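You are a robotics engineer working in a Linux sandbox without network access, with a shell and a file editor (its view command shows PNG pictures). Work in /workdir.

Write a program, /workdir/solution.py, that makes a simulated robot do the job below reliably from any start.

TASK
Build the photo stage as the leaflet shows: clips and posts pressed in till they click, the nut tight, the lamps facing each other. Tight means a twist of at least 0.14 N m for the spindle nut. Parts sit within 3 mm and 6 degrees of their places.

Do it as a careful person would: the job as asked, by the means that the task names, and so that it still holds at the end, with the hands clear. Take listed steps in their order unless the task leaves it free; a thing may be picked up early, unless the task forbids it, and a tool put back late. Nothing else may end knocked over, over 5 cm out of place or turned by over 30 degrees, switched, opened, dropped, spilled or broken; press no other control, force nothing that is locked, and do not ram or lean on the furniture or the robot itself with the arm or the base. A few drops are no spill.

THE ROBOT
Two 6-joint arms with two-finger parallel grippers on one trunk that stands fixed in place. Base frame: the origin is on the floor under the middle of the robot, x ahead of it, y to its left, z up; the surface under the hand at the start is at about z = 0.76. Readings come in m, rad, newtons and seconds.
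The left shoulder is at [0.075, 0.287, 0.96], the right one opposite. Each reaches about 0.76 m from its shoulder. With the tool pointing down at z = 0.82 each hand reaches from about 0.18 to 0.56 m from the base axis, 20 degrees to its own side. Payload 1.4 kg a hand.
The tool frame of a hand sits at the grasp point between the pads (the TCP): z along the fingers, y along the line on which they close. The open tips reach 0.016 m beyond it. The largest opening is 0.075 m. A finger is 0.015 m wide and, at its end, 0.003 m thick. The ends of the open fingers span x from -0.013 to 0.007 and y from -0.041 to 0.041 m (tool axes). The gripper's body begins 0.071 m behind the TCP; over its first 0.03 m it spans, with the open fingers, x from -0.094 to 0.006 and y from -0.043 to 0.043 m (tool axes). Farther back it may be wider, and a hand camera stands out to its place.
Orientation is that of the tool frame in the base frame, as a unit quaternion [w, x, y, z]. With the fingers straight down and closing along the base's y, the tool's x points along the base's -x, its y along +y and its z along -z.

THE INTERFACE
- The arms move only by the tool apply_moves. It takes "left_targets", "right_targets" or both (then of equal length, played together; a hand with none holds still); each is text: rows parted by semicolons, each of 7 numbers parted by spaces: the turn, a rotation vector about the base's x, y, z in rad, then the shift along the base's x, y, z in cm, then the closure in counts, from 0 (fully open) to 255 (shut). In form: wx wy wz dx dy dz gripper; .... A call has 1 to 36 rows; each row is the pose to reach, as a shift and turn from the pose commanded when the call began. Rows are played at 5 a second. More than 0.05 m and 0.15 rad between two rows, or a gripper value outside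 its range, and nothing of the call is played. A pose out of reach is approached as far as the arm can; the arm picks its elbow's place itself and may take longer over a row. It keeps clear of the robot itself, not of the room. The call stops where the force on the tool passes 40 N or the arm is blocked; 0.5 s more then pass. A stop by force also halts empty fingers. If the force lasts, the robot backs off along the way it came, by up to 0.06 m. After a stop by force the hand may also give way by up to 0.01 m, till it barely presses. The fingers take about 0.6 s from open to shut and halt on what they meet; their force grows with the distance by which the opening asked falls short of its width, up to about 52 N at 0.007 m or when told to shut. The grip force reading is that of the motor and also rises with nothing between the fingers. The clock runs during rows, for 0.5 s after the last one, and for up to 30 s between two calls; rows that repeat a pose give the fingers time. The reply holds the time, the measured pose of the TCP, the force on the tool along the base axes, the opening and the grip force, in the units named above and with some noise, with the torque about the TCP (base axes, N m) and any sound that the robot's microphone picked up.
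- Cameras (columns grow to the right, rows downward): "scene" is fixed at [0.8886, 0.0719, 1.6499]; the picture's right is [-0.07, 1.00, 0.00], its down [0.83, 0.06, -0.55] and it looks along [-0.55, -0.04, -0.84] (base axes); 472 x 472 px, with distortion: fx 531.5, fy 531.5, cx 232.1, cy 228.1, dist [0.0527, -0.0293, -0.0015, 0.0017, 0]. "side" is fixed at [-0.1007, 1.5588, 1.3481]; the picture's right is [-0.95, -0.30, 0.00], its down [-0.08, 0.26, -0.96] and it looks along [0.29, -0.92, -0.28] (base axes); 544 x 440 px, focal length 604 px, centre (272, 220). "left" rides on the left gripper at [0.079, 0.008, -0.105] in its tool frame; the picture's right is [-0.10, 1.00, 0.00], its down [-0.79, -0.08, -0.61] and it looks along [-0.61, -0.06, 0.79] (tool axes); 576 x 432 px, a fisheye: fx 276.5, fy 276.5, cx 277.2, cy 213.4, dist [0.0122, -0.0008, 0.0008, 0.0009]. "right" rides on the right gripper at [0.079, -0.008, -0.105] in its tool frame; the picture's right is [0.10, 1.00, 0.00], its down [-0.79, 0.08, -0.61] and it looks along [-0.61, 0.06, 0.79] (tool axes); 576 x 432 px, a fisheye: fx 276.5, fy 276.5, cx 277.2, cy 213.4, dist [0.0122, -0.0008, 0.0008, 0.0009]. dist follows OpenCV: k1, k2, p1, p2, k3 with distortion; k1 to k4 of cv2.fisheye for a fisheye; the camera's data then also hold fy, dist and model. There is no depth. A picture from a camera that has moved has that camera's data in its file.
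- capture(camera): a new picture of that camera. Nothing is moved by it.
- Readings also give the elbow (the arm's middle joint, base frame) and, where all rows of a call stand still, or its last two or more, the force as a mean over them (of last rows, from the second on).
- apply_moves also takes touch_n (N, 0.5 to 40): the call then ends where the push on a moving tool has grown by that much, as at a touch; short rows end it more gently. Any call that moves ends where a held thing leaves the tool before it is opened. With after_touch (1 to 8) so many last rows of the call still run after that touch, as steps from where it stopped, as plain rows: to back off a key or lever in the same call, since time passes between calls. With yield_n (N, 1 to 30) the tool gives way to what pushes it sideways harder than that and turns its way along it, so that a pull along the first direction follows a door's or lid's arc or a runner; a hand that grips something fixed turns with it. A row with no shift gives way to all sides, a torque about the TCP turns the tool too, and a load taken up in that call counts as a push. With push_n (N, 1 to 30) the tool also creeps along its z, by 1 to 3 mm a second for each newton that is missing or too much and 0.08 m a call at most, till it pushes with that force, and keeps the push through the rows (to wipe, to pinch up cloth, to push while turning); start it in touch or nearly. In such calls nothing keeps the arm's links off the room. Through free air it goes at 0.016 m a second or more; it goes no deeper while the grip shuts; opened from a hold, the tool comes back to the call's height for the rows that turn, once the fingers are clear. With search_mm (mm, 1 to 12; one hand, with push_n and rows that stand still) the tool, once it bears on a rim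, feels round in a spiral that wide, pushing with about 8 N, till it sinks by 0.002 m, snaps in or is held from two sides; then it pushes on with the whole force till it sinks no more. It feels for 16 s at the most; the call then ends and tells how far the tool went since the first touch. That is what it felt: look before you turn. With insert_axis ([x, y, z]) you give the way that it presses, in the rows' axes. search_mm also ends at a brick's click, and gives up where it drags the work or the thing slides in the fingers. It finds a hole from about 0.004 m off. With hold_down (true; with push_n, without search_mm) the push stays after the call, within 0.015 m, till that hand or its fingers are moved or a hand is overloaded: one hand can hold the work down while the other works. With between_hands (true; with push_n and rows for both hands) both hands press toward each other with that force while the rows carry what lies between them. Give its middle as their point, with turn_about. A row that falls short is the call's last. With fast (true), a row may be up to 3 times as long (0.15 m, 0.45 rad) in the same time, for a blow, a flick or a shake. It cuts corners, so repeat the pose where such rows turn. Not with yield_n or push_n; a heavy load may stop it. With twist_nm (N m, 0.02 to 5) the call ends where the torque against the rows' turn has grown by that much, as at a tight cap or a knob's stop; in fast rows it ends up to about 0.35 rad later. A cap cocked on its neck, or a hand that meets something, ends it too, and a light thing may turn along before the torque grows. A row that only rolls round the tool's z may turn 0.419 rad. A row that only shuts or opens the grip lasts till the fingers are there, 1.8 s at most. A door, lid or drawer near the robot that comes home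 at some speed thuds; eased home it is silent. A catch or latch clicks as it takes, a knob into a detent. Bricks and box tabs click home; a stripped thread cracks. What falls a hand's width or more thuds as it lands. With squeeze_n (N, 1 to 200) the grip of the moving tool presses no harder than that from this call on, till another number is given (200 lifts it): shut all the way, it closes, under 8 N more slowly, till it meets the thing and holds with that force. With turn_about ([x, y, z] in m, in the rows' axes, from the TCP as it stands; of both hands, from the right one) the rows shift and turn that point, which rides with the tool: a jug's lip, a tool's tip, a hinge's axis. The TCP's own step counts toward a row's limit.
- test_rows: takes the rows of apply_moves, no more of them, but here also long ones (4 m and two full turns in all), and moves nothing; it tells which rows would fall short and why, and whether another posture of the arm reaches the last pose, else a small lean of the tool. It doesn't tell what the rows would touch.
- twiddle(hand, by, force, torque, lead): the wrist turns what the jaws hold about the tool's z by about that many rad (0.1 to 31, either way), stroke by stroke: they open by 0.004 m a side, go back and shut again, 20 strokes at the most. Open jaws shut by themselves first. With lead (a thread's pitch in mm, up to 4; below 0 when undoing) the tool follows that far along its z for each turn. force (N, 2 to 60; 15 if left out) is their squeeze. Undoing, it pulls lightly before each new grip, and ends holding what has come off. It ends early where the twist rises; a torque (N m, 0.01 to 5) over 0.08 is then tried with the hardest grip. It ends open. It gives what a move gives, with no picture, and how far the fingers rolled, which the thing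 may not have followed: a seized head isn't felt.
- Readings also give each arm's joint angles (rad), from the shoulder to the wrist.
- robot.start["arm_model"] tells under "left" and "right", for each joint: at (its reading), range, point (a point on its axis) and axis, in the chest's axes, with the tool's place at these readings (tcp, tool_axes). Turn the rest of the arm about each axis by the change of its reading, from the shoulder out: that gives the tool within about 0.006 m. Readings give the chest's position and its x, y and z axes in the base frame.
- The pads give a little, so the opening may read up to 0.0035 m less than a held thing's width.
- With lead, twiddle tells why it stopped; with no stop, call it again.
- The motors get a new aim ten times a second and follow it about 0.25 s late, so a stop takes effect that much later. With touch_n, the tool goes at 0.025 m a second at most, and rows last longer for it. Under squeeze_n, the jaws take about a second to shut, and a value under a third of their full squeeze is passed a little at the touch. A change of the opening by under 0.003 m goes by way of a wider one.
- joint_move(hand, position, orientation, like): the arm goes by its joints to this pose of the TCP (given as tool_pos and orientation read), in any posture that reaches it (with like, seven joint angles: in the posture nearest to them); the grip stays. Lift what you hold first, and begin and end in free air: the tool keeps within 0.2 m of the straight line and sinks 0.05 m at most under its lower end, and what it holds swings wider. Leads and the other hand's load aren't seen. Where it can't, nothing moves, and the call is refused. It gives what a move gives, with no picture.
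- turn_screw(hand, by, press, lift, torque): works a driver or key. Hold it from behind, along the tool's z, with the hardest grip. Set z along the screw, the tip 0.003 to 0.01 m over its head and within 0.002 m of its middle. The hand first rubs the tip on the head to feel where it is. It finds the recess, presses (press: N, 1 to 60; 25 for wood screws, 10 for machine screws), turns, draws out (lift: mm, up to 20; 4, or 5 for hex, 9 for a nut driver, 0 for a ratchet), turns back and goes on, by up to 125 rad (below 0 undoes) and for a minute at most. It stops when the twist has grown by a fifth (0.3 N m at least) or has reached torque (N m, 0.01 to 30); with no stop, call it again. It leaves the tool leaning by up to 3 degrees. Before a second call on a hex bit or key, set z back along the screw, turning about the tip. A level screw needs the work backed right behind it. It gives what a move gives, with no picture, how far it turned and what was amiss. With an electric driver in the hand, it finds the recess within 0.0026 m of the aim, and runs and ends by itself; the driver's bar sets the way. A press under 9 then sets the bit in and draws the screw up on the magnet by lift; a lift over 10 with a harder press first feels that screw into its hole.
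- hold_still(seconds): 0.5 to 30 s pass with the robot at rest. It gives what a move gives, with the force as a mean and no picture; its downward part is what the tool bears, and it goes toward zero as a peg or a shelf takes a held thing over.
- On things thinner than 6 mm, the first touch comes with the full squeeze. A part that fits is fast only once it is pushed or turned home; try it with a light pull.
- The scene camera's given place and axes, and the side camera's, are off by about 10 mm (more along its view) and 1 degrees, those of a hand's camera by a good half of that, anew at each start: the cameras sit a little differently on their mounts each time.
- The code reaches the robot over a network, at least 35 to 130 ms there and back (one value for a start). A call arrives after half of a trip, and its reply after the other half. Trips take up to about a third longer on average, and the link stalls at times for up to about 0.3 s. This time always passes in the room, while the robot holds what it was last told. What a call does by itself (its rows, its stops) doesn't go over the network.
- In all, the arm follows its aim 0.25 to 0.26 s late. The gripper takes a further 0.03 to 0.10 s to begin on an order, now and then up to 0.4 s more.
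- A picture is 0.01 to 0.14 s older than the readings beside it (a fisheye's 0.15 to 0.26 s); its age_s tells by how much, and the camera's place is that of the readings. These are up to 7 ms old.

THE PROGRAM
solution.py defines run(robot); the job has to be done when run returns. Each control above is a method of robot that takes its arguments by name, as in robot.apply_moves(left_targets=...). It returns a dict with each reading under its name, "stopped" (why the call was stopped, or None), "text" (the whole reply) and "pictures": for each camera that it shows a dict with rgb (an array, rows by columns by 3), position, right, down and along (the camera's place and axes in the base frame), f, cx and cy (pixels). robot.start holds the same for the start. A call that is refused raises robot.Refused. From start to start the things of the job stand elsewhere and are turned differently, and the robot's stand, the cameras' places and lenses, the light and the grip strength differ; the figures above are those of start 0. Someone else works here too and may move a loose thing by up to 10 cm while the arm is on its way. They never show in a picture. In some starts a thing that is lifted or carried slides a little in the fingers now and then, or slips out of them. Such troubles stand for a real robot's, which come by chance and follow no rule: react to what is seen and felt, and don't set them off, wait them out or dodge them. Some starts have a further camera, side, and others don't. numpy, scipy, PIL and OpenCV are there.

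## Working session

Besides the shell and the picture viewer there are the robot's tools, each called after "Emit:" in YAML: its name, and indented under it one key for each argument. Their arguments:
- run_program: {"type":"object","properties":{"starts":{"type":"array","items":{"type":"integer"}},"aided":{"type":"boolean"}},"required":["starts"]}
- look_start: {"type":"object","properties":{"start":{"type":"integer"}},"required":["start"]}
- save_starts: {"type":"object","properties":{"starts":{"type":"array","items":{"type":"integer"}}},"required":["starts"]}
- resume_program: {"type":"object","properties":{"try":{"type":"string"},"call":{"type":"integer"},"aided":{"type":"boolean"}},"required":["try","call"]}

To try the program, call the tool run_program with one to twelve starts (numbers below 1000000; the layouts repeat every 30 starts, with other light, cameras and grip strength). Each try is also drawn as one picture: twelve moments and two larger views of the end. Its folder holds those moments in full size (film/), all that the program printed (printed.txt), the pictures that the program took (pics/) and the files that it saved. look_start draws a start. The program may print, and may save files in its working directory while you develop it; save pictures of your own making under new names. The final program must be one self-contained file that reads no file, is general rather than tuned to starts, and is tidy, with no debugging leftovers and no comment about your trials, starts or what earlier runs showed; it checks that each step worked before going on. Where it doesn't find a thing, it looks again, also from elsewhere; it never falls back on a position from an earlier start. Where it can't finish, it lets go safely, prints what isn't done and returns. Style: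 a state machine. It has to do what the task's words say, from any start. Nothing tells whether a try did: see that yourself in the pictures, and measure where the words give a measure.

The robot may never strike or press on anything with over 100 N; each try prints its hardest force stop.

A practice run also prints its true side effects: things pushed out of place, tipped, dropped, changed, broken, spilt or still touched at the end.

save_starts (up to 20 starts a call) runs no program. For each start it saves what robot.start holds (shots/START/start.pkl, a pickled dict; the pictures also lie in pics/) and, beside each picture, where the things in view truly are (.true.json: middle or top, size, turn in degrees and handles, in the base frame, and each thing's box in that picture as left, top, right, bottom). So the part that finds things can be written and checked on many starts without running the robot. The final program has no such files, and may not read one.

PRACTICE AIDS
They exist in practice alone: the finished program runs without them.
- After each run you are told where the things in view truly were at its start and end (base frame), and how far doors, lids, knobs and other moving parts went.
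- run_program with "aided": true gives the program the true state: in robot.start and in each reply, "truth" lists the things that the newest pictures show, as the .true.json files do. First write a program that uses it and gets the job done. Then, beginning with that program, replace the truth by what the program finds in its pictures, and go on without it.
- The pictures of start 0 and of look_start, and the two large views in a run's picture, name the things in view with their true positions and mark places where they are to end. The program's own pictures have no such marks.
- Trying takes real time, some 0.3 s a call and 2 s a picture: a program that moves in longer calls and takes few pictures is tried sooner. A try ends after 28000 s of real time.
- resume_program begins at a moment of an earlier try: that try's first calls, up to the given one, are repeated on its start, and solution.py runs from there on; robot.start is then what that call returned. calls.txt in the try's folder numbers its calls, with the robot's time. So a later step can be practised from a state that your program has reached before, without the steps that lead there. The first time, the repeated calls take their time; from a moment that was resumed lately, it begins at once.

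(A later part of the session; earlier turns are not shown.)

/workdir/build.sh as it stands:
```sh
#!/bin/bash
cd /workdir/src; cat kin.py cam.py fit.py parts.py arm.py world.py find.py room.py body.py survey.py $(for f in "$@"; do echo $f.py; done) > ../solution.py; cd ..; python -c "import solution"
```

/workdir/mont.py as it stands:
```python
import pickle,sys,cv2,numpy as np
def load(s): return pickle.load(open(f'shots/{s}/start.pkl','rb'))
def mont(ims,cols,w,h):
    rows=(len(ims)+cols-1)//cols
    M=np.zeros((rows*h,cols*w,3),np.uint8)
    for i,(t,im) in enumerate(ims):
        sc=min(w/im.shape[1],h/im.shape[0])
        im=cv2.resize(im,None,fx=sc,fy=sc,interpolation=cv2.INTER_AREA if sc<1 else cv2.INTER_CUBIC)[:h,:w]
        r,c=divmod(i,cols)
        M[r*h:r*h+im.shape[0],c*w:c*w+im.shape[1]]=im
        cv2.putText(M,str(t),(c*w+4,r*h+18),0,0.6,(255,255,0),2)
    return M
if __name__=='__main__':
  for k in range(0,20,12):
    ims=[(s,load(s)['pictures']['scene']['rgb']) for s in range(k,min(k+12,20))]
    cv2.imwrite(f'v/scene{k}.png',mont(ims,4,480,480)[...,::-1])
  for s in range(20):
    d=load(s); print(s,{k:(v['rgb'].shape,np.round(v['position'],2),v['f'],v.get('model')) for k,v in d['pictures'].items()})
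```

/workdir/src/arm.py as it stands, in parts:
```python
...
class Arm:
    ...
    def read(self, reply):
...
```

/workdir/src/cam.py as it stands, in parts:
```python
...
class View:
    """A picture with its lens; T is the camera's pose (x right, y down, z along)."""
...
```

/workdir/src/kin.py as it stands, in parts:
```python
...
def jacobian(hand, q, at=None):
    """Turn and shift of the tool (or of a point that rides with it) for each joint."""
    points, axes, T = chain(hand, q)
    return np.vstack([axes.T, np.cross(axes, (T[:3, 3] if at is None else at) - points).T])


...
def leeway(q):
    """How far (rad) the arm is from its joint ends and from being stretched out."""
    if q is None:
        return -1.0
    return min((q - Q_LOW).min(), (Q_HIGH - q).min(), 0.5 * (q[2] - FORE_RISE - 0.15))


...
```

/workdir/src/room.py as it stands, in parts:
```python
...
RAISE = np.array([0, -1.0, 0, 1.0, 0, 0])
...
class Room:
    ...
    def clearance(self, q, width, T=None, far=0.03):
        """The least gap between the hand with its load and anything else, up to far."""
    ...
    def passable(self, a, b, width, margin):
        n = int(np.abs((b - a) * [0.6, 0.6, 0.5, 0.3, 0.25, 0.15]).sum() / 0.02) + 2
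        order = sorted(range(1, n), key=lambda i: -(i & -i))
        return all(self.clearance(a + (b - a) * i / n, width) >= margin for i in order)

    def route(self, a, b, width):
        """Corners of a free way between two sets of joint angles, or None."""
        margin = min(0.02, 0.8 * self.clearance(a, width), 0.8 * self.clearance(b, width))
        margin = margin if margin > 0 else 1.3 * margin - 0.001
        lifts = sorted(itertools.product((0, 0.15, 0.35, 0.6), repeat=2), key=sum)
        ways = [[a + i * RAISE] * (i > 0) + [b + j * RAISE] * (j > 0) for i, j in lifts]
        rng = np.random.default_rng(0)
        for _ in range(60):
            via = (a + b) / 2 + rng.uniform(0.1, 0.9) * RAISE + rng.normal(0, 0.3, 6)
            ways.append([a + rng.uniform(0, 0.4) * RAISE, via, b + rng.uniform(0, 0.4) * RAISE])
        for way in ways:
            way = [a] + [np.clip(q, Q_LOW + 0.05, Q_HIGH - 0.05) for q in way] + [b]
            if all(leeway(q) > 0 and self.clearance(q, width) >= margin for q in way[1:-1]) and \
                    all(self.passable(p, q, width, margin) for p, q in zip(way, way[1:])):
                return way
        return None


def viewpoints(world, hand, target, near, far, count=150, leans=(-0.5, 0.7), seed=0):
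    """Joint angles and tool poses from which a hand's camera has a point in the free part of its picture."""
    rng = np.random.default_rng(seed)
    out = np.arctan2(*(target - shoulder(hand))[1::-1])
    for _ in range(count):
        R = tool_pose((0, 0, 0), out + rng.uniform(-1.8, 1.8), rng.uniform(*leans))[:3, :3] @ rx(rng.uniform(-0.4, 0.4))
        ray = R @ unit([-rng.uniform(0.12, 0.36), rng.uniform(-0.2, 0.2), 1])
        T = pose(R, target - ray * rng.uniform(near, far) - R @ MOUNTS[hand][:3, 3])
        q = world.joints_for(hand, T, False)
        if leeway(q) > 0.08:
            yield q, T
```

```bash
cd /workdir && python - <<'E'
s=open('/workdir/src/room.py').read()
old=s[s.index("    def route(self"):s.index("def viewpoints")]
new='''    def route(self, a, b, width):
        """Corners of a free way between two sets of joint angles, or None."""
        margin = min(0.02, 0.8 * self.clearance(a, width), 0.8 * self.clearance(b, width))
        margin = margin if margin > 0 else 1.3 * margin - 0.001

        def free(p, q):
            return leeway(q) > -0.03 and self.clearance(q, width) >= margin and self.passable(p, q, width, margin)

        if free(a, b):
            return [a, b]
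        trees = [[[q]] + [[q, q + i * RAISE] for i in (0.15, 0.35, 0.6) if free(q, q + i * RAISE)] for q in (a, b)]
        for first, last in sorted(itertools.product(*trees), key=lambda ends: ends[1][-1][3] + ends[0][-1][3]):
            if free(first[-1], last[-1]):
                return first + last[::-1]
        rng = np.random.default_rng(0)
        for i in range(500):
            tree, others = trees[i % 2], trees[1 - i % 2]
            branch = tree[rng.integers(len(tree))]
            q = branch[-1] + rng.choice([0.1, 0.2, 0.4]) * (rng.normal(0, 1, 6) + 0.4 * RAISE)
            if leeway(q) > 0.03 and free(branch[-1], q):
                tree.append(branch + [q])
                other = min(others, key=lambda way: np.abs(way[-1] - q)[:5].sum())
                if free(q, other[-1]):
                    way = (tree[-1] + other[::-1])[::1 - 2 * (i % 2)]
                    for k in range(len(way) - 2, 0, -1):
                        if free(way[k - 1], way[k + 1]):
                            del way[k]
                    return way
        return None


'''
s=s.replace(old,new)
open('/workdir/src/room.py','w').write(s)
E
./build.sh rec e3 && for s in 7 2; do time python fake.py $s | grep -v '^left\|^right'; done
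```

```text
base [0. 0. 0. 0. 0. 0.]
clip right lean 0.0 miss 0.2 0.21 width 0.0 0
lamp left lean 0.0 miss 0.32 0.16 width 0.0 0
orange right lean 0.0 miss 0.3 0.17 width 0.0 0
post right lean 0.0 miss 0.11 0.12 width 0.0 0
nut left lean 0.0 miss 0.21 0.21 width 0.0 0
ring left lean 0.35 miss 0.31 0.23 width 0.0 0
platter left lean 0.0 miss 0.1 0.11 width 0.0 0
backdrop left lean 0.0 miss 0.13 0.13 width 0.0 0
calls 419 wall 77
887.2999999999992
base [0. 0. 0. 0. 0. 0.]
clip right lean 0.49 miss 0.33 0.24 width 0.0 0
lamp left lean 0.0 miss 0.16 0.16 width 0.0 0
orange right lean 0.0 miss 0.3 0.15 width 0.0 0
post right lean 0.35 miss 0.38 0.26 width 0.0 0
nut left lean 0.0 miss 0.26 0.2 width 0.0 0
plinth left lean 0.0 miss 0.18 0.19 width 0.0 0
ring left lean 0.0 miss 0.28 0.15 width 0.0 0
platter left lean 0.0 miss 0.11 0.12 width 0.0 0
backdrop left lean 0.17 miss 0.35 0.21 width 0.0 0
calls 452 wall 99
951.3000000000006
real	1m17.708s
user	1m17.648s
sys	0m0.116s

real	1m39.595s
user	1m34.073s
sys	0m0.215s
```

Emit:
run_program:
  starts: [7,2,9,28]
  aided: true

```text
start 7: the program ran to its end; ended at 1237 s after 574 calls; force stops 0; side effects: none; picture: runs/007_start7/film.png
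truly, at the start (base frame, m): stage base middle [0.442, 0.0, 0.795], turned -90.0 degrees; bearing ring middle [0.57, 0.188, 0.765], turned -75.0 degrees; white platter middle [0.26, 0.246, 0.774], turned -24.0 degrees; red plinth middle [0.243, -0.331, 0.781], turned 119.0 degrees; green backdrop middle [0.437, 0.293, 0.826], turned 0.0 degrees; lamp head middle [0.3, -0.074, 0.784], turned 27.0 degrees; orange filter middle [0.417, -0.261, 0.791], turned -90.0 degrees; lamp head middle [0.323, -0.366, 0.778], turned -144.0 degrees; blue filter middle [0.417, -0.197, 0.791], turned -90.0 degrees; spindle nut middle [0.236, -0.132, 0.772], turned 124.0 degrees; yellow card clip middle [0.572, -0.271, 0.777], turned 4.0 degrees; yellow card clip middle [0.589, -0.124, 0.777], turned 162.0 degrees; lamp post middle [0.494, -0.172, 0.811], turned -90.0 degrees; lamp post middle [0.494, -0.208, 0.811], turned -90.0 degrees; grey kit board middle [0.382, 0.0, 0.771], turned -90.0 degrees; cross screwdriver middle [0.554, -0.385, 0.771], turned 3.0 degrees
truly, at the end (base frame, m): stage base middle [0.442, 0.0, 0.795], turned -90.0 degrees; bearing ring middle [0.569, 0.187, 0.765], turned -76.0 degrees; white platter middle [0.257, 0.249, 0.774], turned -24.0 degrees; red plinth middle [0.243, -0.331, 0.781], turned 119.0 degrees; green backdrop middle [0.433, 0.229, 0.775], turned 1.0 degrees; lamp head middle [0.297, -0.071, 0.784], turned 27.0 degrees; orange filter middle [0.352, -0.22, 0.77], turned 98.0 degrees; lamp head middle [0.323, -0.366, 0.778], turned -144.0 degrees; blue filter middle [0.417, -0.197, 0.791], turned -90.0 degrees; spindle nut middle [0.235, -0.129, 0.772], turned 124.0 degrees; yellow card clip middle [0.587, -0.317, 0.77], turned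 23.0 degrees; yellow card clip middle [0.589, -0.124, 0.777], turned 162.0 degrees; lamp post middle [0.564, -0.278, 0.77], turned 114.0 degrees; lamp post middle [0.494, -0.208, 0.811], turned -90.0 degrees; calliper slide middle [0.481, 0.499, 0.764], slid to -0.0 (shut 0.0, open 0.1); vernier calliper middle [0.469, 0.452, 0.763], turned -90.0 degrees
truly, parts that move: calliper slide slides from 0 (shut) to 100 (open) mm: -0 at the start, -0 to -0 on the way, -0 at the end
base [ 0.      0.0001 -0.0117 -0.0092 -0.007   0.    ]
left [-11.9, 13.2, -1.2, 20.6, 7.1, 14.8, 0.9, 1.3, 1.9, 6.3, 7.5, 7.1, -3.0, -1.7, -0.8, -0.3, -4.3, -2.3, -12.8, -21.4, 0.5, -2.0, -0.5, -4.7, -8.9, -4.2, -2.8, 3.1, -7.4, 0.0, -0.0, 0.0, -0.0, 0.0, 0.0]
right [3.3, 3.9, -10.4, 61.6, -55.8, 18.8, 0.9, 0.5, 1.8, 6.6, 6.7, 6.9, -3.1, -0.9, -0.8, -0.4, -2.1, -2.2, 1.0, -14.3, -0.3, 2.0, -4.7, -11.1, 5.1, 3.4, 0.4, 3.2, 2.1, -0.1, -0.0, -0.0, -0.0, -0.0, 0.0]
clip right lean 0.0 miss 1.11 2.33 width 0.0234 22.7
lamp left lean 0.0 miss 1.65 1.43 width 0.0455 24.4
orange right lean 0.0 miss 0.19 0.51 width 0.009 32.2
post right lean 0.0 miss 1.48 0.37 width 0.0125 17.7
nut left lean 0.0 miss 2.25 1.45 width 0.0246 21.6
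ring left lean 0.35 miss 16.9 2.81 width 0.0512 22.7
platter left lean 0.0 miss 1.53 1.01 width 0.0353 21.5
505 STOP None ['right hand out of reach, approached as far as the arm can']
backdrop left lean 0.0 miss 1.32 3.42 width 0.0023 25.5
calls 574 wall 2838

start 2: the program ran to its end; ended at 1342 s after 649 calls; force stops 0; side effects: none; picture: runs/007_start2/film.png
truly, at the start (base frame, m): stage base middle [0.442, 0.1, 0.795], turned -90.0 degrees; bearing ring middle [0.473, 0.334, 0.771], turned -141.0 degrees; white platter middle [0.298, 0.31, 0.774], turned 171.0 degrees; red plinth middle [0.29, -0.082, 0.782], turned 170.0 degrees; green backdrop middle [0.437, 0.393, 0.826], turned 0.0 degrees; lamp head middle [0.314, 0.168, 0.784], turned 138.0 degrees; orange filter middle [0.417, -0.161, 0.791], turned -90.0 degrees; lamp head middle [0.257, -0.192, 0.784], turned 128.0 degrees; blue filter middle [0.417, -0.097, 0.791], turned -90.0 degrees; spindle nut middle [0.325, -0.005, 0.772], turned 110.0 degrees; yellow card clip middle [0.584, -0.133, 0.777], turned -76.0 degrees; yellow card clip middle [0.494, -0.186, 0.788], turned -90.0 degrees; lamp post middle [0.494, -0.072, 0.811], turned -90.0 degrees; lamp post middle [0.494, -0.108, 0.811], turned -90.0 degrees; grey kit board middle [0.382, 0.1, 0.771], turned -90.0 degrees; cross screwdriver middle [0.554, -0.285, 0.771], turned 3.0 degrees
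truly, at the end (base frame, m): stage base middle [0.442, 0.1, 0.795], turned -90.0 degrees; bearing ring middle [0.471, 0.334, 0.771], turned -136.0 degrees; white platter middle [0.295, 0.31, 0.774], turned 171.0 degrees; red plinth middle [0.289, -0.079, 0.782], turned 170.0 degrees; green backdrop middle [0.437, 0.393, 0.826], turned 0.0 degrees; lamp head middle [0.312, 0.169, 0.784], turned 138.0 degrees; orange filter middle [0.417, -0.158, 0.791], turned -90.0 degrees; lamp head middle [0.257, -0.192, 0.784], turned 128.0 degrees; blue filter middle [0.417, -0.097, 0.791], turned -90.0 degrees; spindle nut middle [0.325, -0.005, 0.772], turned 111.0 degrees; yellow card clip middle [0.583, -0.13, 0.777], turned -76.0 degrees; yellow card clip middle [0.494, -0.186, 0.788], turned -90.0 degrees; lamp post middle [0.494, -0.072, 0.811], turned -89.0 degrees; lamp post middle [0.494, -0.108, 0.811], turned -90.0 degrees; vernier calliper middle [0.469, 0.552, 0.763], turned -90.0 degrees; screw test block middle [0.53, -0.5, 0.77], turned -84.0 degrees
truly, parts that move: calliper slide slides from 0 (shut) to 100 (open) mm: -0 at the start, -0 to -0 on the way, -0 at the end
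base [ 0.      0.0001 -0.0089  0.003  -0.0019 -0.    ]
left [-10.4, 6.0, -7.0, -27.8, 14.2, 8.9, 0.8, 1.1, 1.8, 5.8, 8.1, 6.9, -3.3, -1.2, -0.3, -1.0, -2.0, -2.1, -0.6, -10.0, -1.6, 1.2, 3.0, -2.2, 0.6, 8.0, -3.5, -0.6, 5.8, 0.0, -0.0, 0.0, -0.0, -0.0, 0.0]
right [-7.0, 4.4, -8.7, 4.3, -5.8, -45.4, 0.9, 1.2, 2.0, 7.6, 8.2, 6.9, -2.9, -2.4, -0.6, -0.8, -2.4, -2.5, -0.4, -15.0, 1.2, -1.1, 0.9, 3.1, 5.7, -0.2, 3.9, -2.3, 2.9, 0.0, 0.0, 0.0, -0.0, -0.0, 0.0]
clip right lean 0.49 miss 4.3 2.79 width 0.0236 24.5
lamp left lean 0.0 miss 0.91 0.94 width 0.0453 23.6
orange right lean 0.0 miss 3.83 1.39 width 0.0093 33.8
post right lean 0.35 miss 1.84 3.5 width 0.0129 22.8
nut left lean 0.0 miss 0.58 0.61 width 0.0249 21.4
plinth left lean 0.0 miss 1.2 1.72 width 0.0531 22.7
ring left lean 0.0 miss 0.84 2.06 width 0.0511 22.3
platter left lean 0.0 miss 0.81 1.86 width 0.0348 20.5
backdrop left lean 0.17 miss 1.91 2.35 width 0.0023 25.0
calls 649 wall 3017

start 9: the program ran to its end; ended at 192 s after 99 calls; force stops 0; side effects: none; picture: runs/007_start9/film.png
truly, at the start (base frame, m): stage base middle [0.442, 0.15, 0.795], turned -90.0 degrees; bearing ring middle [0.525, 0.361, 0.771], turned 87.0 degrees; white platter middle [0.242, 0.38, 0.774], turned 12.0 degrees; red plinth middle [0.234, 0.156, 0.782], turned 107.0 degrees; green backdrop middle [0.437, 0.443, 0.826], turned 0.0 degrees; lamp head middle [0.296, -0.005, 0.784], turned 25.0 degrees; orange filter middle [0.417, -0.111, 0.791], turned -90.0 degrees; lamp head middle [0.356, -0.169, 0.784], turned -57.0 degrees; blue filter middle [0.417, -0.047, 0.791], turned -90.0 degrees; spindle nut middle [0.228, 0.055, 0.772], turned -72.0 degrees; yellow card clip middle [0.534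, -0.029, 0.783], turned -68.0 degrees; yellow card clip middle [0.603, 0.14, 0.78], turned -171.0 degrees; lamp post middle [0.494, -0.022, 0.811], turned -90.0 degrees; lamp post middle [0.494, -0.058, 0.811], turned -90.0 degrees; grey kit board middle [0.382, 0.15, 0.771], turned -90.0 degrees; pry bar cover plate middle [0.591, 0.162, 0.768], turned -92.0 degrees
truly, at the end (base frame, m): stage base middle [0.442, 0.15, 0.795], turned -90.0 degrees; bearing ring middle [0.525, 0.361, 0.771], turned 87.0 degrees; white platter middle [0.242, 0.38, 0.774], turned 12.0 degrees; red plinth middle [0.234, 0.156, 0.782], turned 107.0 degrees; green backdrop middle [0.437, 0.443, 0.826], turned 0.0 degrees; lamp head middle [0.296, -0.005, 0.784], turned 25.0 degrees; orange filter middle [0.417, -0.111, 0.791], turned -90.0 degrees; lamp head middle [0.356, -0.169, 0.784], turned -57.0 degrees; blue filter middle [0.417, -0.047, 0.791], turned -90.0 degrees; spindle nut middle [0.228, 0.055, 0.772], turned -72.0 degrees; yellow card clip middle [0.534, -0.029, 0.783], turned -68.0 degrees; yellow card clip middle [0.603, 0.14, 0.78], turned -171.0 degrees; lamp post middle [0.494, -0.022, 0.811], turned -90.0 degrees; lamp post middle [0.494, -0.058, 0.811], turned -90.0 degrees; screw test block middle [0.53, -0.45, 0.77], turned -84.0 degrees; vernier calliper middle [0.469, 0.602, 0.763], turned -90.0 degrees
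truly, parts that move: calliper slide slides from 0 (shut) to 100 (open) mm: -0 at the start, -0 to -0 on the way, -0 at the end
base [-0.      0.0001  0.0026  0.0023  0.0022  0.    ]
left [-5.2, 2.0, -13.3, -1.3, 28.5, -32.4, 1.0, 1.1, 1.7, 4.1, 7.5, 6.9, -2.8, -1.7, -0.6, -0.8, -1.9, -2.5, 2.3, -12.8, 0.0, -0.9, -1.5, 9.5, 1.4, 9.8, 3.6, 4.1, -3.4, -0.0, 0.0, -0.0, 0.0, -0.0, 0.0]
right [11.0, 9.8, -13.9, -15.2, -14.2, 6.9, 1.0, 0.6, 1.7, 6.0, 7.0, 7.3, -2.7, -0.7, -1.2, -1.7, -2.0, -2.6, -1.7, -19.5, -0.6, 0.8, -0.9, -7.2, -2.6, 5.5, -5.1, -8.7, 6.5, -0.0, -0.0, 0.0, -0.0, 0.0, 0.0]
Traceback (most recent call last):
  File "solution.py", line 1332, in run
    try: work(robot)
         ~~~~^^^^^^^
  File "solution.py", line 1269, in work
    S.travel_to(h,shifted(X,[0,0,.06])); a.shut(30); S.glide(h,shifted(X,[0,0,.01])); S.settle(h,shifted(X,[0,0,.01]))
    ~~~~~~~~~~~^^^^^^^^^^^^^^^^^^^^^^^^
  File "solution.py", line 1060, in travel_to
    raise Trouble('out of reach of the %s hand' % hand)
<run_path>.Trouble: out of reach of the right hand
calls 99 wall 416

start 28: the program ran to its end; ended at 193 s after 99 calls; force stops 0; side effects: none; picture: runs/007_start28/film.png
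truly, at the start (base frame, m): stage base middle [0.442, 0.15, 0.795], turned -90.0 degrees; bearing ring middle [0.5, 0.384, 0.771], turned 0.0 degrees; white platter middle [0.395, 0.365, 0.774], turned -95.0 degrees; red plinth middle [0.296, -0.114, 0.782], turned -6.0 degrees; green backdrop middle [0.437, 0.443, 0.826], turned 0.0 degrees; lamp head middle [0.354, -0.243, 0.778], turned 94.0 degrees; orange filter middle [0.417, -0.111, 0.791], turned -90.0 degrees; lamp head middle [0.262, 0.208, 0.784], turned 79.0 degrees; blue filter middle [0.417, -0.047, 0.791], turned -90.0 degrees; spindle nut middle [0.324, 0.03, 0.772], turned 175.0 degrees; yellow card clip middle [0.576, -0.064, 0.777], turned 51.0 degrees; yellow card clip middle [0.588, -0.012, 0.777], turned -17.0 degrees; lamp post middle [0.494, -0.022, 0.811], turned -90.0 degrees; lamp post middle [0.494, -0.058, 0.811], turned -90.0 degrees; grey kit board middle [0.382, 0.15, 0.771], turned -90.0 degrees; cross screwdriver middle [0.554, -0.235, 0.771], turned 3.0 degrees
truly, at the end (base frame, m): stage base middle [0.442, 0.15, 0.795], turned -90.0 degrees; bearing ring middle [0.5, 0.384, 0.771], turned 0.0 degrees; white platter middle [0.395, 0.365, 0.774], turned -95.0 degrees; red plinth middle [0.296, -0.114, 0.782], turned -6.0 degrees; green backdrop middle [0.437, 0.443, 0.826], turned 0.0 degrees; lamp head middle [0.354, -0.243, 0.778], turned 94.0 degrees; orange filter middle [0.417, -0.111, 0.791], turned -90.0 degrees; lamp head middle [0.262, 0.208, 0.784], turned 79.0 degrees; blue filter middle [0.417, -0.047, 0.791], turned -90.0 degrees; spindle nut middle [0.324, 0.03, 0.772], turned 175.0 degrees; yellow card clip middle [0.576, -0.064, 0.777], turned 51.0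 degrees; yellow card clip middle [0.588, -0.012, 0.777], turned -17.0 degrees; lamp post middle [0.494, -0.022, 0.811], turned -90.0 degrees; lamp post middle [0.494, -0.058, 0.811], turned -90.0 degrees; screw test block middle [0.53, -0.45, 0.77], turned -84.0 degrees; vernier calliper middle [0.468, 0.602, 0.763], turned -90.0 degrees
truly, parts that move: calliper slide slides from 0 (shut) to 100 (open) mm: -0 at the start, -0 to -0 on the way, -0 at the end
base [ 0.      0.0001  0.0034  0.0067  0.0038 -0.    ]
left [-7.6, 8.3, -10.9, -21.7, 38.8, 9.6, 1.0, 1.1, 2.2, 5.7, 8.7, 6.9, -2.7, -0.3, -1.2, -1.9, -2.3, -2.8, -3.5, -17.0, 0.2, 1.2, 1.1, 1.7, 6.5, -2.1, 3.5, 1.1, -9.9, -0.0, -0.0, 0.0, 0.0, -0.0, 0.0]
right [1.1, 6.2, -23.2, -30.0, 11.4, -14.8, 1.1, 0.3, 1.9, 5.6, 6.0, 7.1, -3.5, -0.5, 0.0, -0.9, -3.0, -3.8, -0.2, -5.8, -0.8, -1.4, -0.5, -2.7, 0.1, -5.2, -1.7, -4.6, -7.8, -0.0, -0.0, -0.0, -0.0, -0.0, -0.0]
Traceback (most recent call last):
  File "solution.py", line 1332, in run
    try: work(robot)
         ~~~~^^^^^^^
  File "solution.py", line 1269, in work
    S.travel_to(h,shifted(X,[0,0,.06])); a.shut(30); S.glide(h,shifted(X,[0,0,.01])); S.settle(h,shifted(X,[0,0,.01]))
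    ~~~~~~~~~~~^^^^^^^^^^^^^^^^^^^^^^^^
  File "solution.py", line 1060, in travel_to
    raise Trouble('out of reach of the %s hand' % hand)
<run_path>.Trouble: out of reach of the right hand
calls 99 wall 412
```

```bash
cd /workdir && cat > lg.py <<'E'
from dev import *
def getlog(run):
    L=pickle.load(open(f'/workdir/runs/{run}/log.pkl','rb'))
    return L
def looks(run,L=None):
    L=L or getlog(run);out=[]
    caps={e['n']:e for e in L if e['name']=='capture'}
    files=sorted(f for f in glob.glob(f'/workdir/runs/{run}/pics/*.png') if not os.path.basename(f).startswith('000'))
    files.sort(key=lambda f:int(os.path.basename(f).split('_')[0]))
    for e,f in zip([e for e in L if e.get('kind')=='look'],files):
        p=dict(caps[e['n']]['reply']['pictures'][e['hand']]);p['rgb']=cv2.imread(f)[...,::-1].copy();e['view']=View(p);e['view'].hand=e['hand'];e['file']=f;e['truth']=caps[e['n']]['reply'].get('truth');out.append(e)
    return out
E
python - <<'E'
from lg import *
L=getlog('007_start2')
S=[e for e in L if e.get('kind')=='send']
prev={}
k=0
for e in S:
    h=e['hand']
    if h in prev and 135<e['n']<185: print(e['n'],h[0],e['rows'],'daim',np.round((e['aim']-prev[h])*1000).astype(int),'dq',np.round((e['q']-e['q0'])*1000,1),'lag',np.round((e['aim']-e['q'])*1000).astype(int))
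    prev[h]=e['aim']
for e in L:
    if e.get('kind')=='touch': print(e['hand'][0],'goal',round(e['goal'][2,3],4),(e['T'][:3,3]-e['goal'][:3,3]).round(4),(e['strain']*1000).round())
    if e.get('kind')=='press': print(e['hand'][0],e['F'],e['T'][:3,3].round(4),'lag',((e['aim']-e['q'])*1000).round(),e['f'],e['t'],'tau',(jacobian(e['hand'],e['q']).T@np.r_[e['t'],e['f']]).round(2))
E
```

```text
136 r 2 daim [  0   0 -15   5  30  36] dq [  1.    7.9 -34.9  13.    3.3   7. ] lag [  6  28 -17  15  12  15]
137 r 2 daim [-16 -57  42 -39   5   0] dq [-5.3 -3.4 14.2 -4.4  0.   0.1] lag [ -4 -25  11 -19  16  15]
138 r 2 daim [-1 -6  7 -6  5  0] dq [-0.6 -0.  -0.  -0.1  8.5 -0.1] lag [ -4 -31  18 -24  13  15]
139 r 2 daim [  0  -6   7  -6 -31   0] dq [-0.1 -0.3  9.8 -7.1 -4.9 -0.1] lag [ -4 -37  15 -23 -14  15]
140 r 1 daim [0 0 0 0 0 0] dq [-0.  -0.6  0.5 -0.1 -0.   0. ] lag [ -4 -36  15 -22 -14  15]
142 r 3 daim [  0  95  34 -71  -3   0] dq [  0.3  23.9  50.8 -77.1  -2.2   0.1] lag [ -4  35  -2 -16 -15  15]
143 r 2 daim [  0   9 -33  38  -1   0] dq [  0.3  15.4 -11.2   5.9  -4.7  -0. ] lag [ -4  29 -24  16 -11  15]
144 r 2 daim [  0 -69  -7   2  28   0] dq [-0.4 -3.5 -2.9  0.3  4.7  0. ] lag [ -4 -36 -28  17  12  15]
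145 r 2 daim [ 0 -5 -4  2  3  0] dq [ -0.4  -0.8 -10.2   1.2   2.    0.1] lag [ -4 -40 -22  18  13  15]
146 r 2 daim [12 -4 33  0  1  0] dq [ 5.5 -4.6  1.6 -0.1 -1.6 -0.2] lag [  3 -40  10  18  16  15]
147 r 2 daim [-8 69  5  0  3  0] dq [-3.2  4.1  1.5 -0.3  6.6  0.2] lag [-2 26 13 18 13 15]
148 r 7 daim [0 0 0 0 0 0] dq [ 1.2 -0.  12.1 -0.1  0.3  1.7] lag [-3 26  1 18 13 13]
149 r 3 daim [  0 -95 -51  57   0   0] dq [ -2.  -34.9 -31.2  55.6  -0.2   0.1] lag [ -1 -35 -18  20  13  13]
150 r 5 daim [  6 -45 -77 127   0   0] dq [  3.3 -40.8 -74.6 130.    0.6  -0.1] lag [  2 -39 -21  17  12  13]
151 r 1 daim [0 0 0 0 0 0] dq [-0.  -0.8 -0.   1.3  0.  -0. ] lag [  2 -38 -21  16  12  13]
153 r 21 daim [ 735 -796 1014 -693  -82 1511] dq [ 730.7 -806.4  975.4 -653.4  -54.4 1504.1] lag [  6 -28  17 -24 -15  20]
154 l 18 daim [-775  696   36  212 -745 1665] dq [-759.8  664.1   29.3  213.1 -723.3 1661.2] lag [ -5  17   7  19 -17  11]
155 l 1 daim [0 0 0 0 0 0] dq [-0.1 -0.   0.1  0.1  0.  -0. ] lag [ -5  17   7  19 -17  11]
157 r 30 daim [-570  487 -451 -641 1518   17] dq [-555.   433.8 -413.3 -639.2 1489.    25.2] lag [ -8  26 -20 -25  14  12]
158 l 16 daim [ 106  -37 -148 -977 -561   18] dq [  91.8  -43.6 -120.6 -936.5 -557.6   21.1] lag [  9  24 -21 -22 -20   8]
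159 l 1 daim [0 0 0 0 0 0] dq [-0.   1.2 -1.8 -0.9 -0.7 -0.2] lag [  9  23 -19 -21 -20   8]
161 r 20 daim [ -86   36  -99  740  -54 -365] dq [ -84.2   40.5 -100.6  746.7  -30.3 -361.9] lag [-10  21 -19 -32 -10   9]
162 l 14 daim [-137  159 -187  742  414  133] dq [-122.6  212.9 -185.1  701.   380.3  156.7] lag [ -5 -31 -21  20  14 -15]
163 l 1 daim [0 0 0 0 0 0] dq [-0.2  0.5 -2.9  1.8 -0.  -0.9] lag [ -5 -32 -18  18  14 -14]
164 l 1 daim [0 0 0 0 0 0] dq [-0.2 -0.3 -0.1  0.  -0.1  0. ] lag [ -4 -31 -18  18  14 -14]
166 l 20 daim [  805  -823   300    23   892 -1843] dq [  801.9  -833.1   259.2    29.3   883.3 -1853.8] lag [ -1 -22  22  12  24  -4]
167 r 12 daim [  360  -249   417  -953 -1112   -42] dq [  342.8  -197.    377.1  -949.6 -1102.5   -19.1] lag [  8 -31  22 -35 -19 -14]
168 l 20 daim [ -705   882  -362  -303 -1369  1783] dq [ -698.4   832.6  -316.9  -286.1 -1326.4  1776.7] lag [ -7  27 -22  -5 -19   3]
169 l 1 daim [0 0 0 0 0 0] dq [-0.1  0.4 -0.1 -1.1 -1.6  3. ] lag [ -7  27 -22  -4 -17   0]
170 l 1 daim [0 0 0 0 0 0] dq [-0.2 -0.  -0.1 -0.1  0.1 -0.1] lag [ -7  27 -22  -4 -17   0]
173 r 37 daim [ -239   150   -57   -45   577 -2912] dq [ -222.1    94.1   -11.9   -54.1   538.9 -2907.3] lag [ -9  25 -24 -26  19 -19]
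174 l 10 daim [ -44 -179   -2 -439  -55 -881] dq [ -41.7 -125.6   -2.5 -448.7  -56.1 -854.7] lag [ -9 -27 -21   6 -16 -27]
175 l 1 daim [0 0 0 0 0 0] dq [-0.2 -0.2 -0.  -2.  -0.  -3.1] lag [ -9 -26 -21   8 -16 -24]
176 l 1 daim [0 0 0 0 0 0] dq [ 0.  -0.1 -0.1  0.  -0.   0. ] lag [ -9 -26 -21   8 -16 -24]
178 l 18 daim [ 741 -698  373  742 1424 -914] dq [ 726.2 -706.4  336.   731.8 1392.8 -930.9] lag [  6 -18  16  18  15  -7]
179 r 18 daim [-215  446 -801 1554 -878 1785] dq [-216.1  445.2 -806.9 1506.8 -843.2 1748.4] lag [ -8  25 -18  22 -16  18]
180 r 2 daim [16 -4 40  6 -2 11] dq [ 4.5  0.5  0.3 14.1  0.1 17.7] lag [  4  21  22  14 -19  12]
181 r 2 daim [  2   0   2 -48  -2 -37] dq [  1.4  -0.1   7.4 -13.5  -8.4  -8.7] lag [  4  21  17 -21 -12 -17]
182 r 2 daim [  0   0 -40  38  38  -2] dq [-0.6 -0.  -0.3  0.7 13.5 -2.2] lag [  5  21 -23  17  12 -17]
183 r 2 daim [  1   0  -7   5 -27   0] dq [  0.7   1.4 -27.4  12.4  -3.3  -1. ] lag [  5  20  -3   9 -12 -16]
184 r 2 daim [  1 -52  40 -38  -4  29] dq [ 0.3 -2.6 18.7 -6.4 -5.1  1.2] lag [  6 -30  19 -22 -11  11]
l goal 0.812 [-0.0004  0.001  -0.0008] [0. 3. 0. 0. 0. 0.]
l goal 0.81 [-0.0011  0.0004 -0.001 ] [0. 1. 0. 0. 0. 0.]
l goal 0.808 [0.0001 0.0001 0.0011] [0. 4. 0. 0. 0. 0.]
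l goal 0.806 [ 0.0005 -0.0004  0.0013] [0. 7. 0. 0. 0. 0.]
l goal 0.804 [-0.0001 -0.0001  0.0015] [0. 9. 0. 0. 0. 0.]
l goal 0.802 [-0.0001 -0.0003  0.0036] [ 0. 15.  0.  0.  0.  0.]
l 3 [0.3953 0.148  0.8057] lag [  5.  49.  20. -31.  -9.   9.] [-0.8, 0.4, 9.1] [0.03, 0.0, -0.03] tau [-0.02 -2.98 -1.47  0.35  0.03 -0.02]
l 6 [0.3956 0.1482 0.806 ] lag [  5.  61.  27. -35.  -9.   8.] [-1.4, -0.8, 13.9] [0.09, 0.04, -0.03] tau [-0.5  -4.56 -2.35  0.49 -0.15  0.04]
l 9 [0.396  0.1481 0.8064] lag [  4.  74.  35. -39.  -9.   8.] [0.7, -0.4, 16.2] [0.06, 0.04, -0.03] tau [-0.06 -5.64 -3.48  0.08  0.03 -0.02]
l 12 [0.3964 0.148  0.8069] lag [  4.  86.  42. -43.  -9.   8.] [0.0, -0.1, 18.5] [0.06, 0.09, -0.06] tau [-0.09 -6.26 -3.61  0.35  0.   -0.04]
l 16 [0.3965 0.1476 0.8072] lag [  5. 103.  51. -48.  -9.   7.] [-2.0, 0.2, 22.4] [0.08, 0.02, -0.03] tau [-0.26 -7.34 -3.69  0.83 -0.04  0.03]
l 20 [0.396  0.1484 0.8069] lag [  4. 119.  58. -53. -10.   7.] [-0.6, -0.4, 26.3] [0.08, 0.09, -0.02] tau [-0.24 -8.82 -4.94  0.6  -0.06  0.04]
l 25 [0.3943 0.1492 0.8037] lag [  4. 132.  66. -57. -10.   7.] [-0.4, -0.3, 28.8] [0.08, 0.08, -0.03] tau [-0.19 -9.63 -5.37  0.67 -0.02  0.02]
l 12 [0.3964 0.1479 0.8065] lag [  4.  85.  43. -43.  -7.   8.] [-1.1, -0.4, 20.3] [0.03, 0.03, 0.01] tau [-0.29 -6.81 -3.69  0.52 -0.12  0.07]
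l 0 [0.3954 0.1485 0.8054] lag [  4.  36.  12. -27.  -7.   8.] [-2.3, 0.1, 9.3] [0.05, -0.02, -0.02] tau [-0.33 -2.86 -1.06  0.65 -0.09  0.04]
r goal 0.812 [0.0005 0.001  0.0011] [0. 0. 0. 0. 0. 0.]
r goal 0.81 [-0.0016 -0.0032 -0.005 ] [0. 5. 0. 0. 0. 0.]
r goal 0.808 [ 0.0001 -0.0002 -0.0006] [ 0. 11. -4.  0.  0.  0.]
r goal 0.806 [-0.0004  0.001   0.0013] [0. 7. 0. 0. 0. 0.]
r goal 0.804 [-0.0005 -0.0011 -0.0002] [0. 0. 0. 0. 0. 0.]
r goal 0.802 [-0.0003 -0.0014  0.0017] [ 0.  0.  0. -2.  0.  0.]
r goal 0.8 [-0.0015  0.0006  0.0052] [  0.   6.   9. -21.   0.   1.]
r 3 [0.3944 0.0485 0.8059] lag [  3.  45.  38. -49.  -8.  18.] [0.9, 1.3, 11.1] [-0.06, 0.04, -0.06] tau [ 0.05 -5.32 -3.07 -0.25  0.07 -0.08]
r 6 [0.3938 0.0495 0.8063] lag [  1.  61.  47. -52.  -9.  18.] [-0.3, -0.7, 11.6] [-0.03, 0.08, -0.05] tau [-0.17 -5.2  -2.5   0.32  0.03 -0.04]
r 9 [0.3942 0.0501 0.807 ] lag [  1.  78.  56. -52. -10.  16.] [0.7, 1.9, 15.2] [-0.05, 0.09, -0.03] tau [ 0.35 -7.24 -4.11 -0.26  0.22 -0.09]
r 12 [0.3942 0.0502 0.8072] lag [  1.  94.  64. -53. -12.  16.] [-0.2, -0.5, 17.6] [-0.05, 0.07, -0.08] tau [-0.17 -8.   -3.99  0.33  0.04 -0.08]
r 16 [0.3937 0.0501 0.8075] lag [  1. 118.  69. -53. -13.  17.] [0.4, 1.8, 22.3] [-0.11, 0.15, 0.02] tau [  0.47 -10.38  -5.62  -0.04   0.29  -0.04]
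r 20 [0.3932 0.0503 0.8075] lag [ -0. 142.  75. -52. -15.  17.] [0.2, 0.3, 24.6] [-0.08, 0.11, -0.02] tau [  0.01 -11.28  -5.83   0.24   0.13  -0.03]
r 25 [0.3938 0.0493 0.8058] lag [  1. 166.  86. -52. -17.  15.] [-0.8, 0.0, 28.9] [-0.08, 0.11, -0.03] tau [  0.25 -13.08  -6.53   0.54   0.23  -0.06]
r 12 [0.3936 0.0506 0.8072] lag [ -0. 100.  54. -45. -12.  15.] [-0.2, 0.9, 19.4] [-0.06, 0.1, -0.03] tau [ 0.34 -8.96 -4.71  0.1   0.23 -0.08]
r 0 [0.3924 0.0493 0.805 ] lag [ -0.  33.  20. -40.  -6.  14.] [-0.4, -0.5, 7.5] [-0.01, 0.06, -0.01] tau [-0.03 -3.34 -1.58  0.24  0.06 -0.01]
```

```bash
cd /workdir && cat > plot.py <<'E'
import cv2,numpy as np
def scatter(series,xr,yr,w=520,h=400,title='',lines=False):
    im=np.full((h,w,3),255,np.uint8)
    X=lambda x:int((x-xr[0])/(xr[1]-xr[0])*(w-1));Y=lambda y:int(h-1-(y-yr[0])/(yr[1]-yr[0])*(h-1))
    for r,ax in((xr,0),(yr,1)):
        st=10**np.floor(np.log10((r[1]-r[0])/3));st*=1 if (r[1]-r[0])/st<13 else 2
        for v in np.arange(np.ceil(r[0]/st)*st,r[1],st):
            c=(120,)*3 if abs(v)<1e-9 else (225,)*3
            if ax==0: cv2.line(im,(X(v),0),(X(v),h),c);cv2.putText(im,'%g'%round(v,6),(X(v),h-3),0,.35,(0,0,0))
            else: cv2.line(im,(0,Y(v)),(w,Y(v)),c);cv2.putText(im,'%g'%round(v,6),(0,Y(v)),0,.35,(0,0,0))
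    C=[(200,0,0),(0,0,220),(0,140,0),(200,0,200),(0,160,200),(0,0,0),(140,140,0),(120,120,120)]
    for i,(x,y) in enumerate(series):
        P=[(X(a),Y(b)) for a,b in zip(x,y)]
        for p in P: cv2.circle(im,p,2,C[i%8],-1)
        if lines:
            for a,b in zip(P,P[1:]): cv2.line(im,a,b,C[i%8])
    cv2.putText(im,title,(40,15),0,.5,(0,0,0));return im
def grid(ims,cols,name='a'):
    while len(ims)%cols: ims.append(np.zeros_like(ims[0]))
    cv2.imwrite(f'/workdir/v/{name}.png',np.vstack([np.hstack(ims[i:i+cols]) for i in range(0,len(ims),cols)]))
E
python - <<'E'
from lg import *
from plot import *
D={}
for run in('007_start2','007_start7'):
    for e in getlog(run):
        if e.get('kind')=='send' and e['rows']==2: D.setdefault((run,e['hand']),[]).append(np.r_[e['aim']-e['q0'],e['q']-e['q0']]*1000)
grid([scatter([(np.array(d)[:,j],np.array(d)[:,6+j]) for d in D.values()],(-70,70) if j else (-20,20),(-40,40) if j else (-15,15),title='J%d dq vs drive'%(j+1)) for j in range(6)],3)
E
```

```text
(no output)
```

View /workdir/v/a.png

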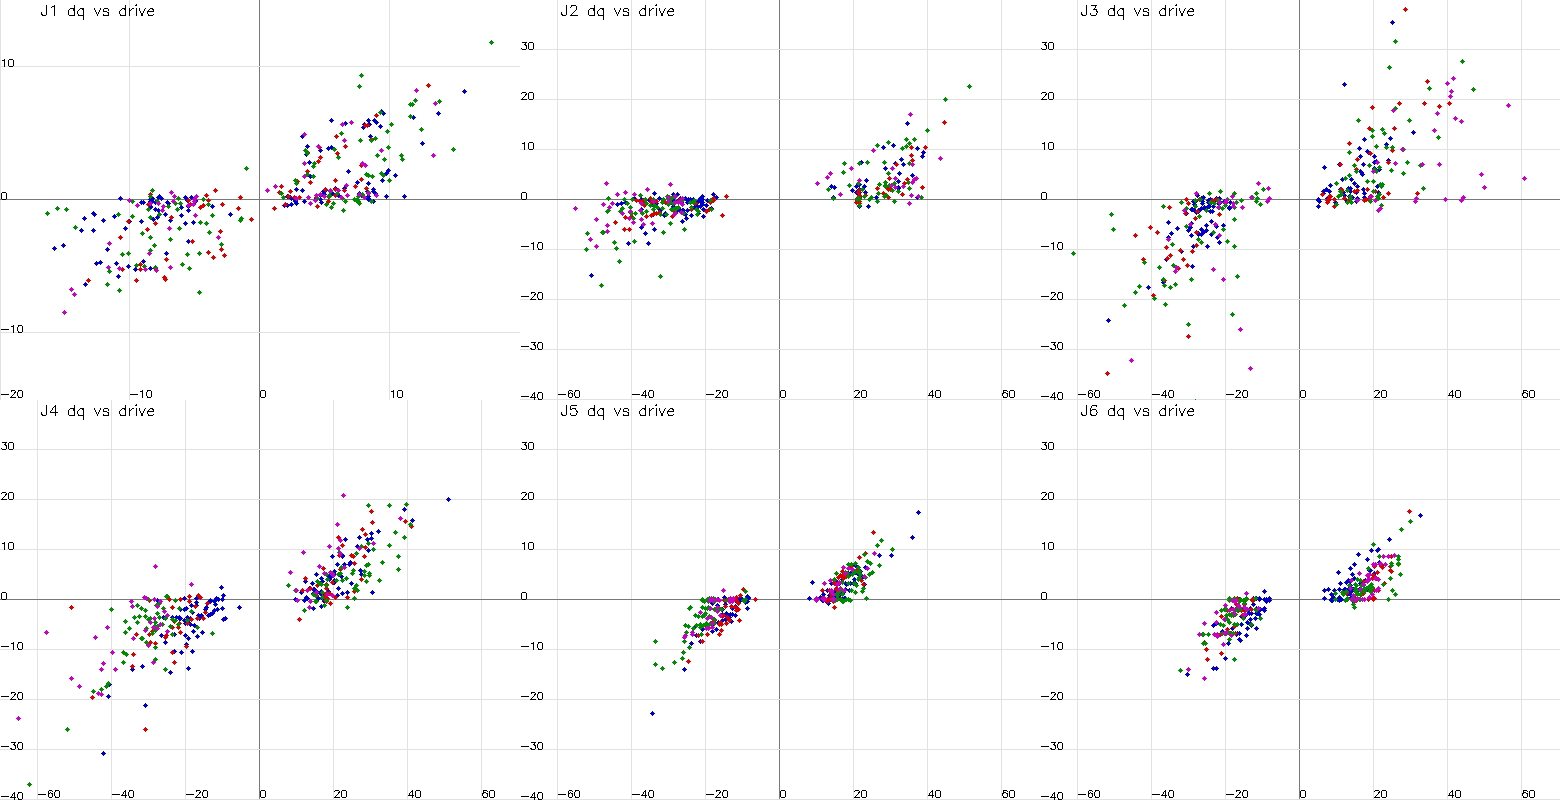

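```bash
cd /workdir && python - <<'E'
from lg import *
for run in('007_start2','007_start7'):
    prev={};k=0
    for e in getlog(run):
        if e.get('kind')!='send': continue
        h=e['hand']
        if h in prev and e['rows']==2:
            lag=(e['aim']-e['q'])*1000;dq=(e['q']-e['q0'])*1000
            if abs(dq[2])>8 and lag[2]*np.sign(dq[2])<5: print(e['n'],h[0],'q',e['q'].round(2),'daim',np.round((e['aim']-prev[h])*1000).astype(int),'dq',dq.round().astype(int),'lag',lag.round().astype(int))
        prev[h]=e['aim']
L=getlog('007_start2')
print([e['reply']['text'] for e in L if e['n']==183 and 'reply' in e][0][:900])
print([(e['n'],e['reply']['time']) for e in L if 176<e['n']<190 and 'reply' in e and 'time' in e['reply']])
E
```

```text
112 r q [ 0.81  1.    1.03  0.97 -0.01 -0.15] daim [ -6  47  10  -8   2 -29] dq [ -4   2  38 -26   2  -2] lag [  1  27  -9  -5  14 -14]
183 r q [ 0.32  0.88  1.11  0.64 -0.02 -0.02] daim [  1   0  -7   5 -27   0] dq [  1   1 -27  12  -3  -1] lag [  5  20  -3   9 -12 -16]
187 r q [ 0.32  0.91  1.2   0.54 -0.02 -0.02] daim [ 0  3  0 37  2  4] dq [ 1  0 14 -4  0  0] lag [ 4 29  5 15 13 20]
365 r q [0.45 0.83 1.01 1.12 0.32 1.09] daim [ -4 -59  32  -2  31  27] dq [-2 -3 11 -9  4  1] lag [ -6 -31   2 -10  18  11]
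374 r q [0.46 0.84 1.1  1.02 0.32 1.09] daim [  0  -4   8  -7  27 -29] dq [  0  -6  18 -11   4  -2] lag [  5 -36   1 -13  13 -11]
446 l q [-1.02  1.    0.98  1.19 -0.02 -0.01] daim [ -2  -2  45 -35   2  -2] dq [ -2  -1  36 -14   2   0] lag [-10 -21 -10  -5  18  -9]
476 l q [-1.01  0.98  0.9   1.27 -0.02 -0.01] daim [ 0 -8 37 40  2 29] dq [ 0 -1 23  1  3  5] lag [  3  23 -11  29  15   9]
107 r q [ 0.63  0.66  1.57  0.69  0.05 -0.06] daim [ -1  -1 -43  -5   0  -4] dq [  0  -1 -16   0  -2  -1] lag [ -7 -26  -4 -31 -15 -19]
175 r q [0.12 1.06 0.75 1.25 0.05 1.49] daim [  0  -2 -27  -4 -37   2] dq [  1  -4 -34  -6  -6   0] lag [  5 -33  21 -35 -13  17]
346 r q [0.35 0.81 1.03 1.22 0.06 0.96] daim [  0  63 -14   7   0   5] dq [  1   6 -42  10   0   7] lag [  0  13  10  11 -19  15]
349 r q [0.35 0.82 1.13 1.12 0.06 0.95] daim [  7 -57 -39  46 -40   0] dq [  5  -5 -26  12  -8  -2] lag [ -1 -41  10  10 -18  -9]
366 l q [-1.12  1.    0.98  1.09 -0.02  0.96] daim [ 13 -13 -54 -59 -41   0] dq [  4  -3 -40 -11  -8   1] lag [  4 -36  13 -25 -17   9]
369 l q [-1.12  0.99  1.01  1.1  -0.03  0.95] daim [ 0 -1 -6  0  0 -2] dq [  0   0 -16   1   0  -4] lag [  7 -46  -1 -25 -17 -16]
407 l q [-1.11  0.97  0.97  1.17 -0.01  0.95] daim [  0  -4   4 -51   7  34] dq [  0  -1   9 -12   5   3] lag [  5 -34   4 -16  16  20]
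413 l q [-1.12  0.99  1.05  1.07 -0.02  0.96] daim [  9  10  51 -49  -6   0] dq [  5   2  32 -14   0   0] lag [  1  33  -6 -11 -20 -14]
430 l q [-0.22  0.92  1.13  0.67  0.   -0.02] daim [  0  -3 -51   0   5   3] dq [  0  -2 -56   3   2   4] lag [ -6 -30  12   5  18  13]
435 l q [-0.22  0.96  1.19  0.6  -0.   -0.02] daim [-18 -58  -6  11  -4  -2] dq [ -6  -3 -23  19  -2  -2] lag [ -5 -27   5  10 -16 -15]
456 l q [-0.22  0.89  1.15  0.73 -0.   -0.01] daim [ -6   1  51 -76  14  49] dq [ -5   1  26 -37  10  16] lag [ -6  25  -2 -25  20  14]
547 l q [-0.02  0.6   1.42  1.09  0.01  0.01] daim [ -2  60 -43  44   4   3] dq [ -1  11 -25   9   8   2] lag [-7 18 -5 12 16 17]
569 l q [-0.02  0.59  1.37  1.16  0.01  0.01] daim [  0   0   1 -40 -37 -33] dq [ 0  0 16 -7 -5 -2] lag [  8  21   0 -16 -15 -18]
time: 383.3
left_tool_pos: [0.2734, 0.4639, 1.0469]
left_orientation: [0.178, -0.277, 0.942, 0.058]
left_wrist_force: [1.4, 1.3, 1.2]
left_ft_torque: [-0.01, -0.04, 0.02]
left_width: 0.0748
left_finger_force: 0.1
left_joint angles: [-0.654, -0.159, 0.0, 1.705, 1.218, 1.552, -0.079]
left_elbow: [0.0422, 0.2866, 1.2203]
right_tool_pos: [0.5822, -0.128, 0.8499]
right_orientation: [0.248, -0.141, 0.958, 0.034]
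right_wrist_force: [-3.7, -1.5, -0.3]
right_ft_torque: [0.04, -0.06, 0.03]
right_width: 0.0236
right_finger_force: 23.8
right_joint angles: [0.323, 0.881, 0.0, 1.114, 0.641, 1.59, 0.024]
right_elbow: [0.2725, -0.2286, 1.1274]
right joints allow a turn about the tool's z of: [2.094, -2.094]
chest position: [0.0001, -0.0001, 0.9599]
chest axes: [[1.0, 0.0, 0.0], [0.0, 1.0, 0.0], [0.0, 0.0, 1.0]]
[(178, 373.5), (179, 379.4), (180, 380.3), (181, 381.4), (182, 382.4), (183, 383.3), (184, 384.3), (185, 385.9), (186, 386.9), (187, 387.8), (188, 388.8), (189, 390.0)]
```

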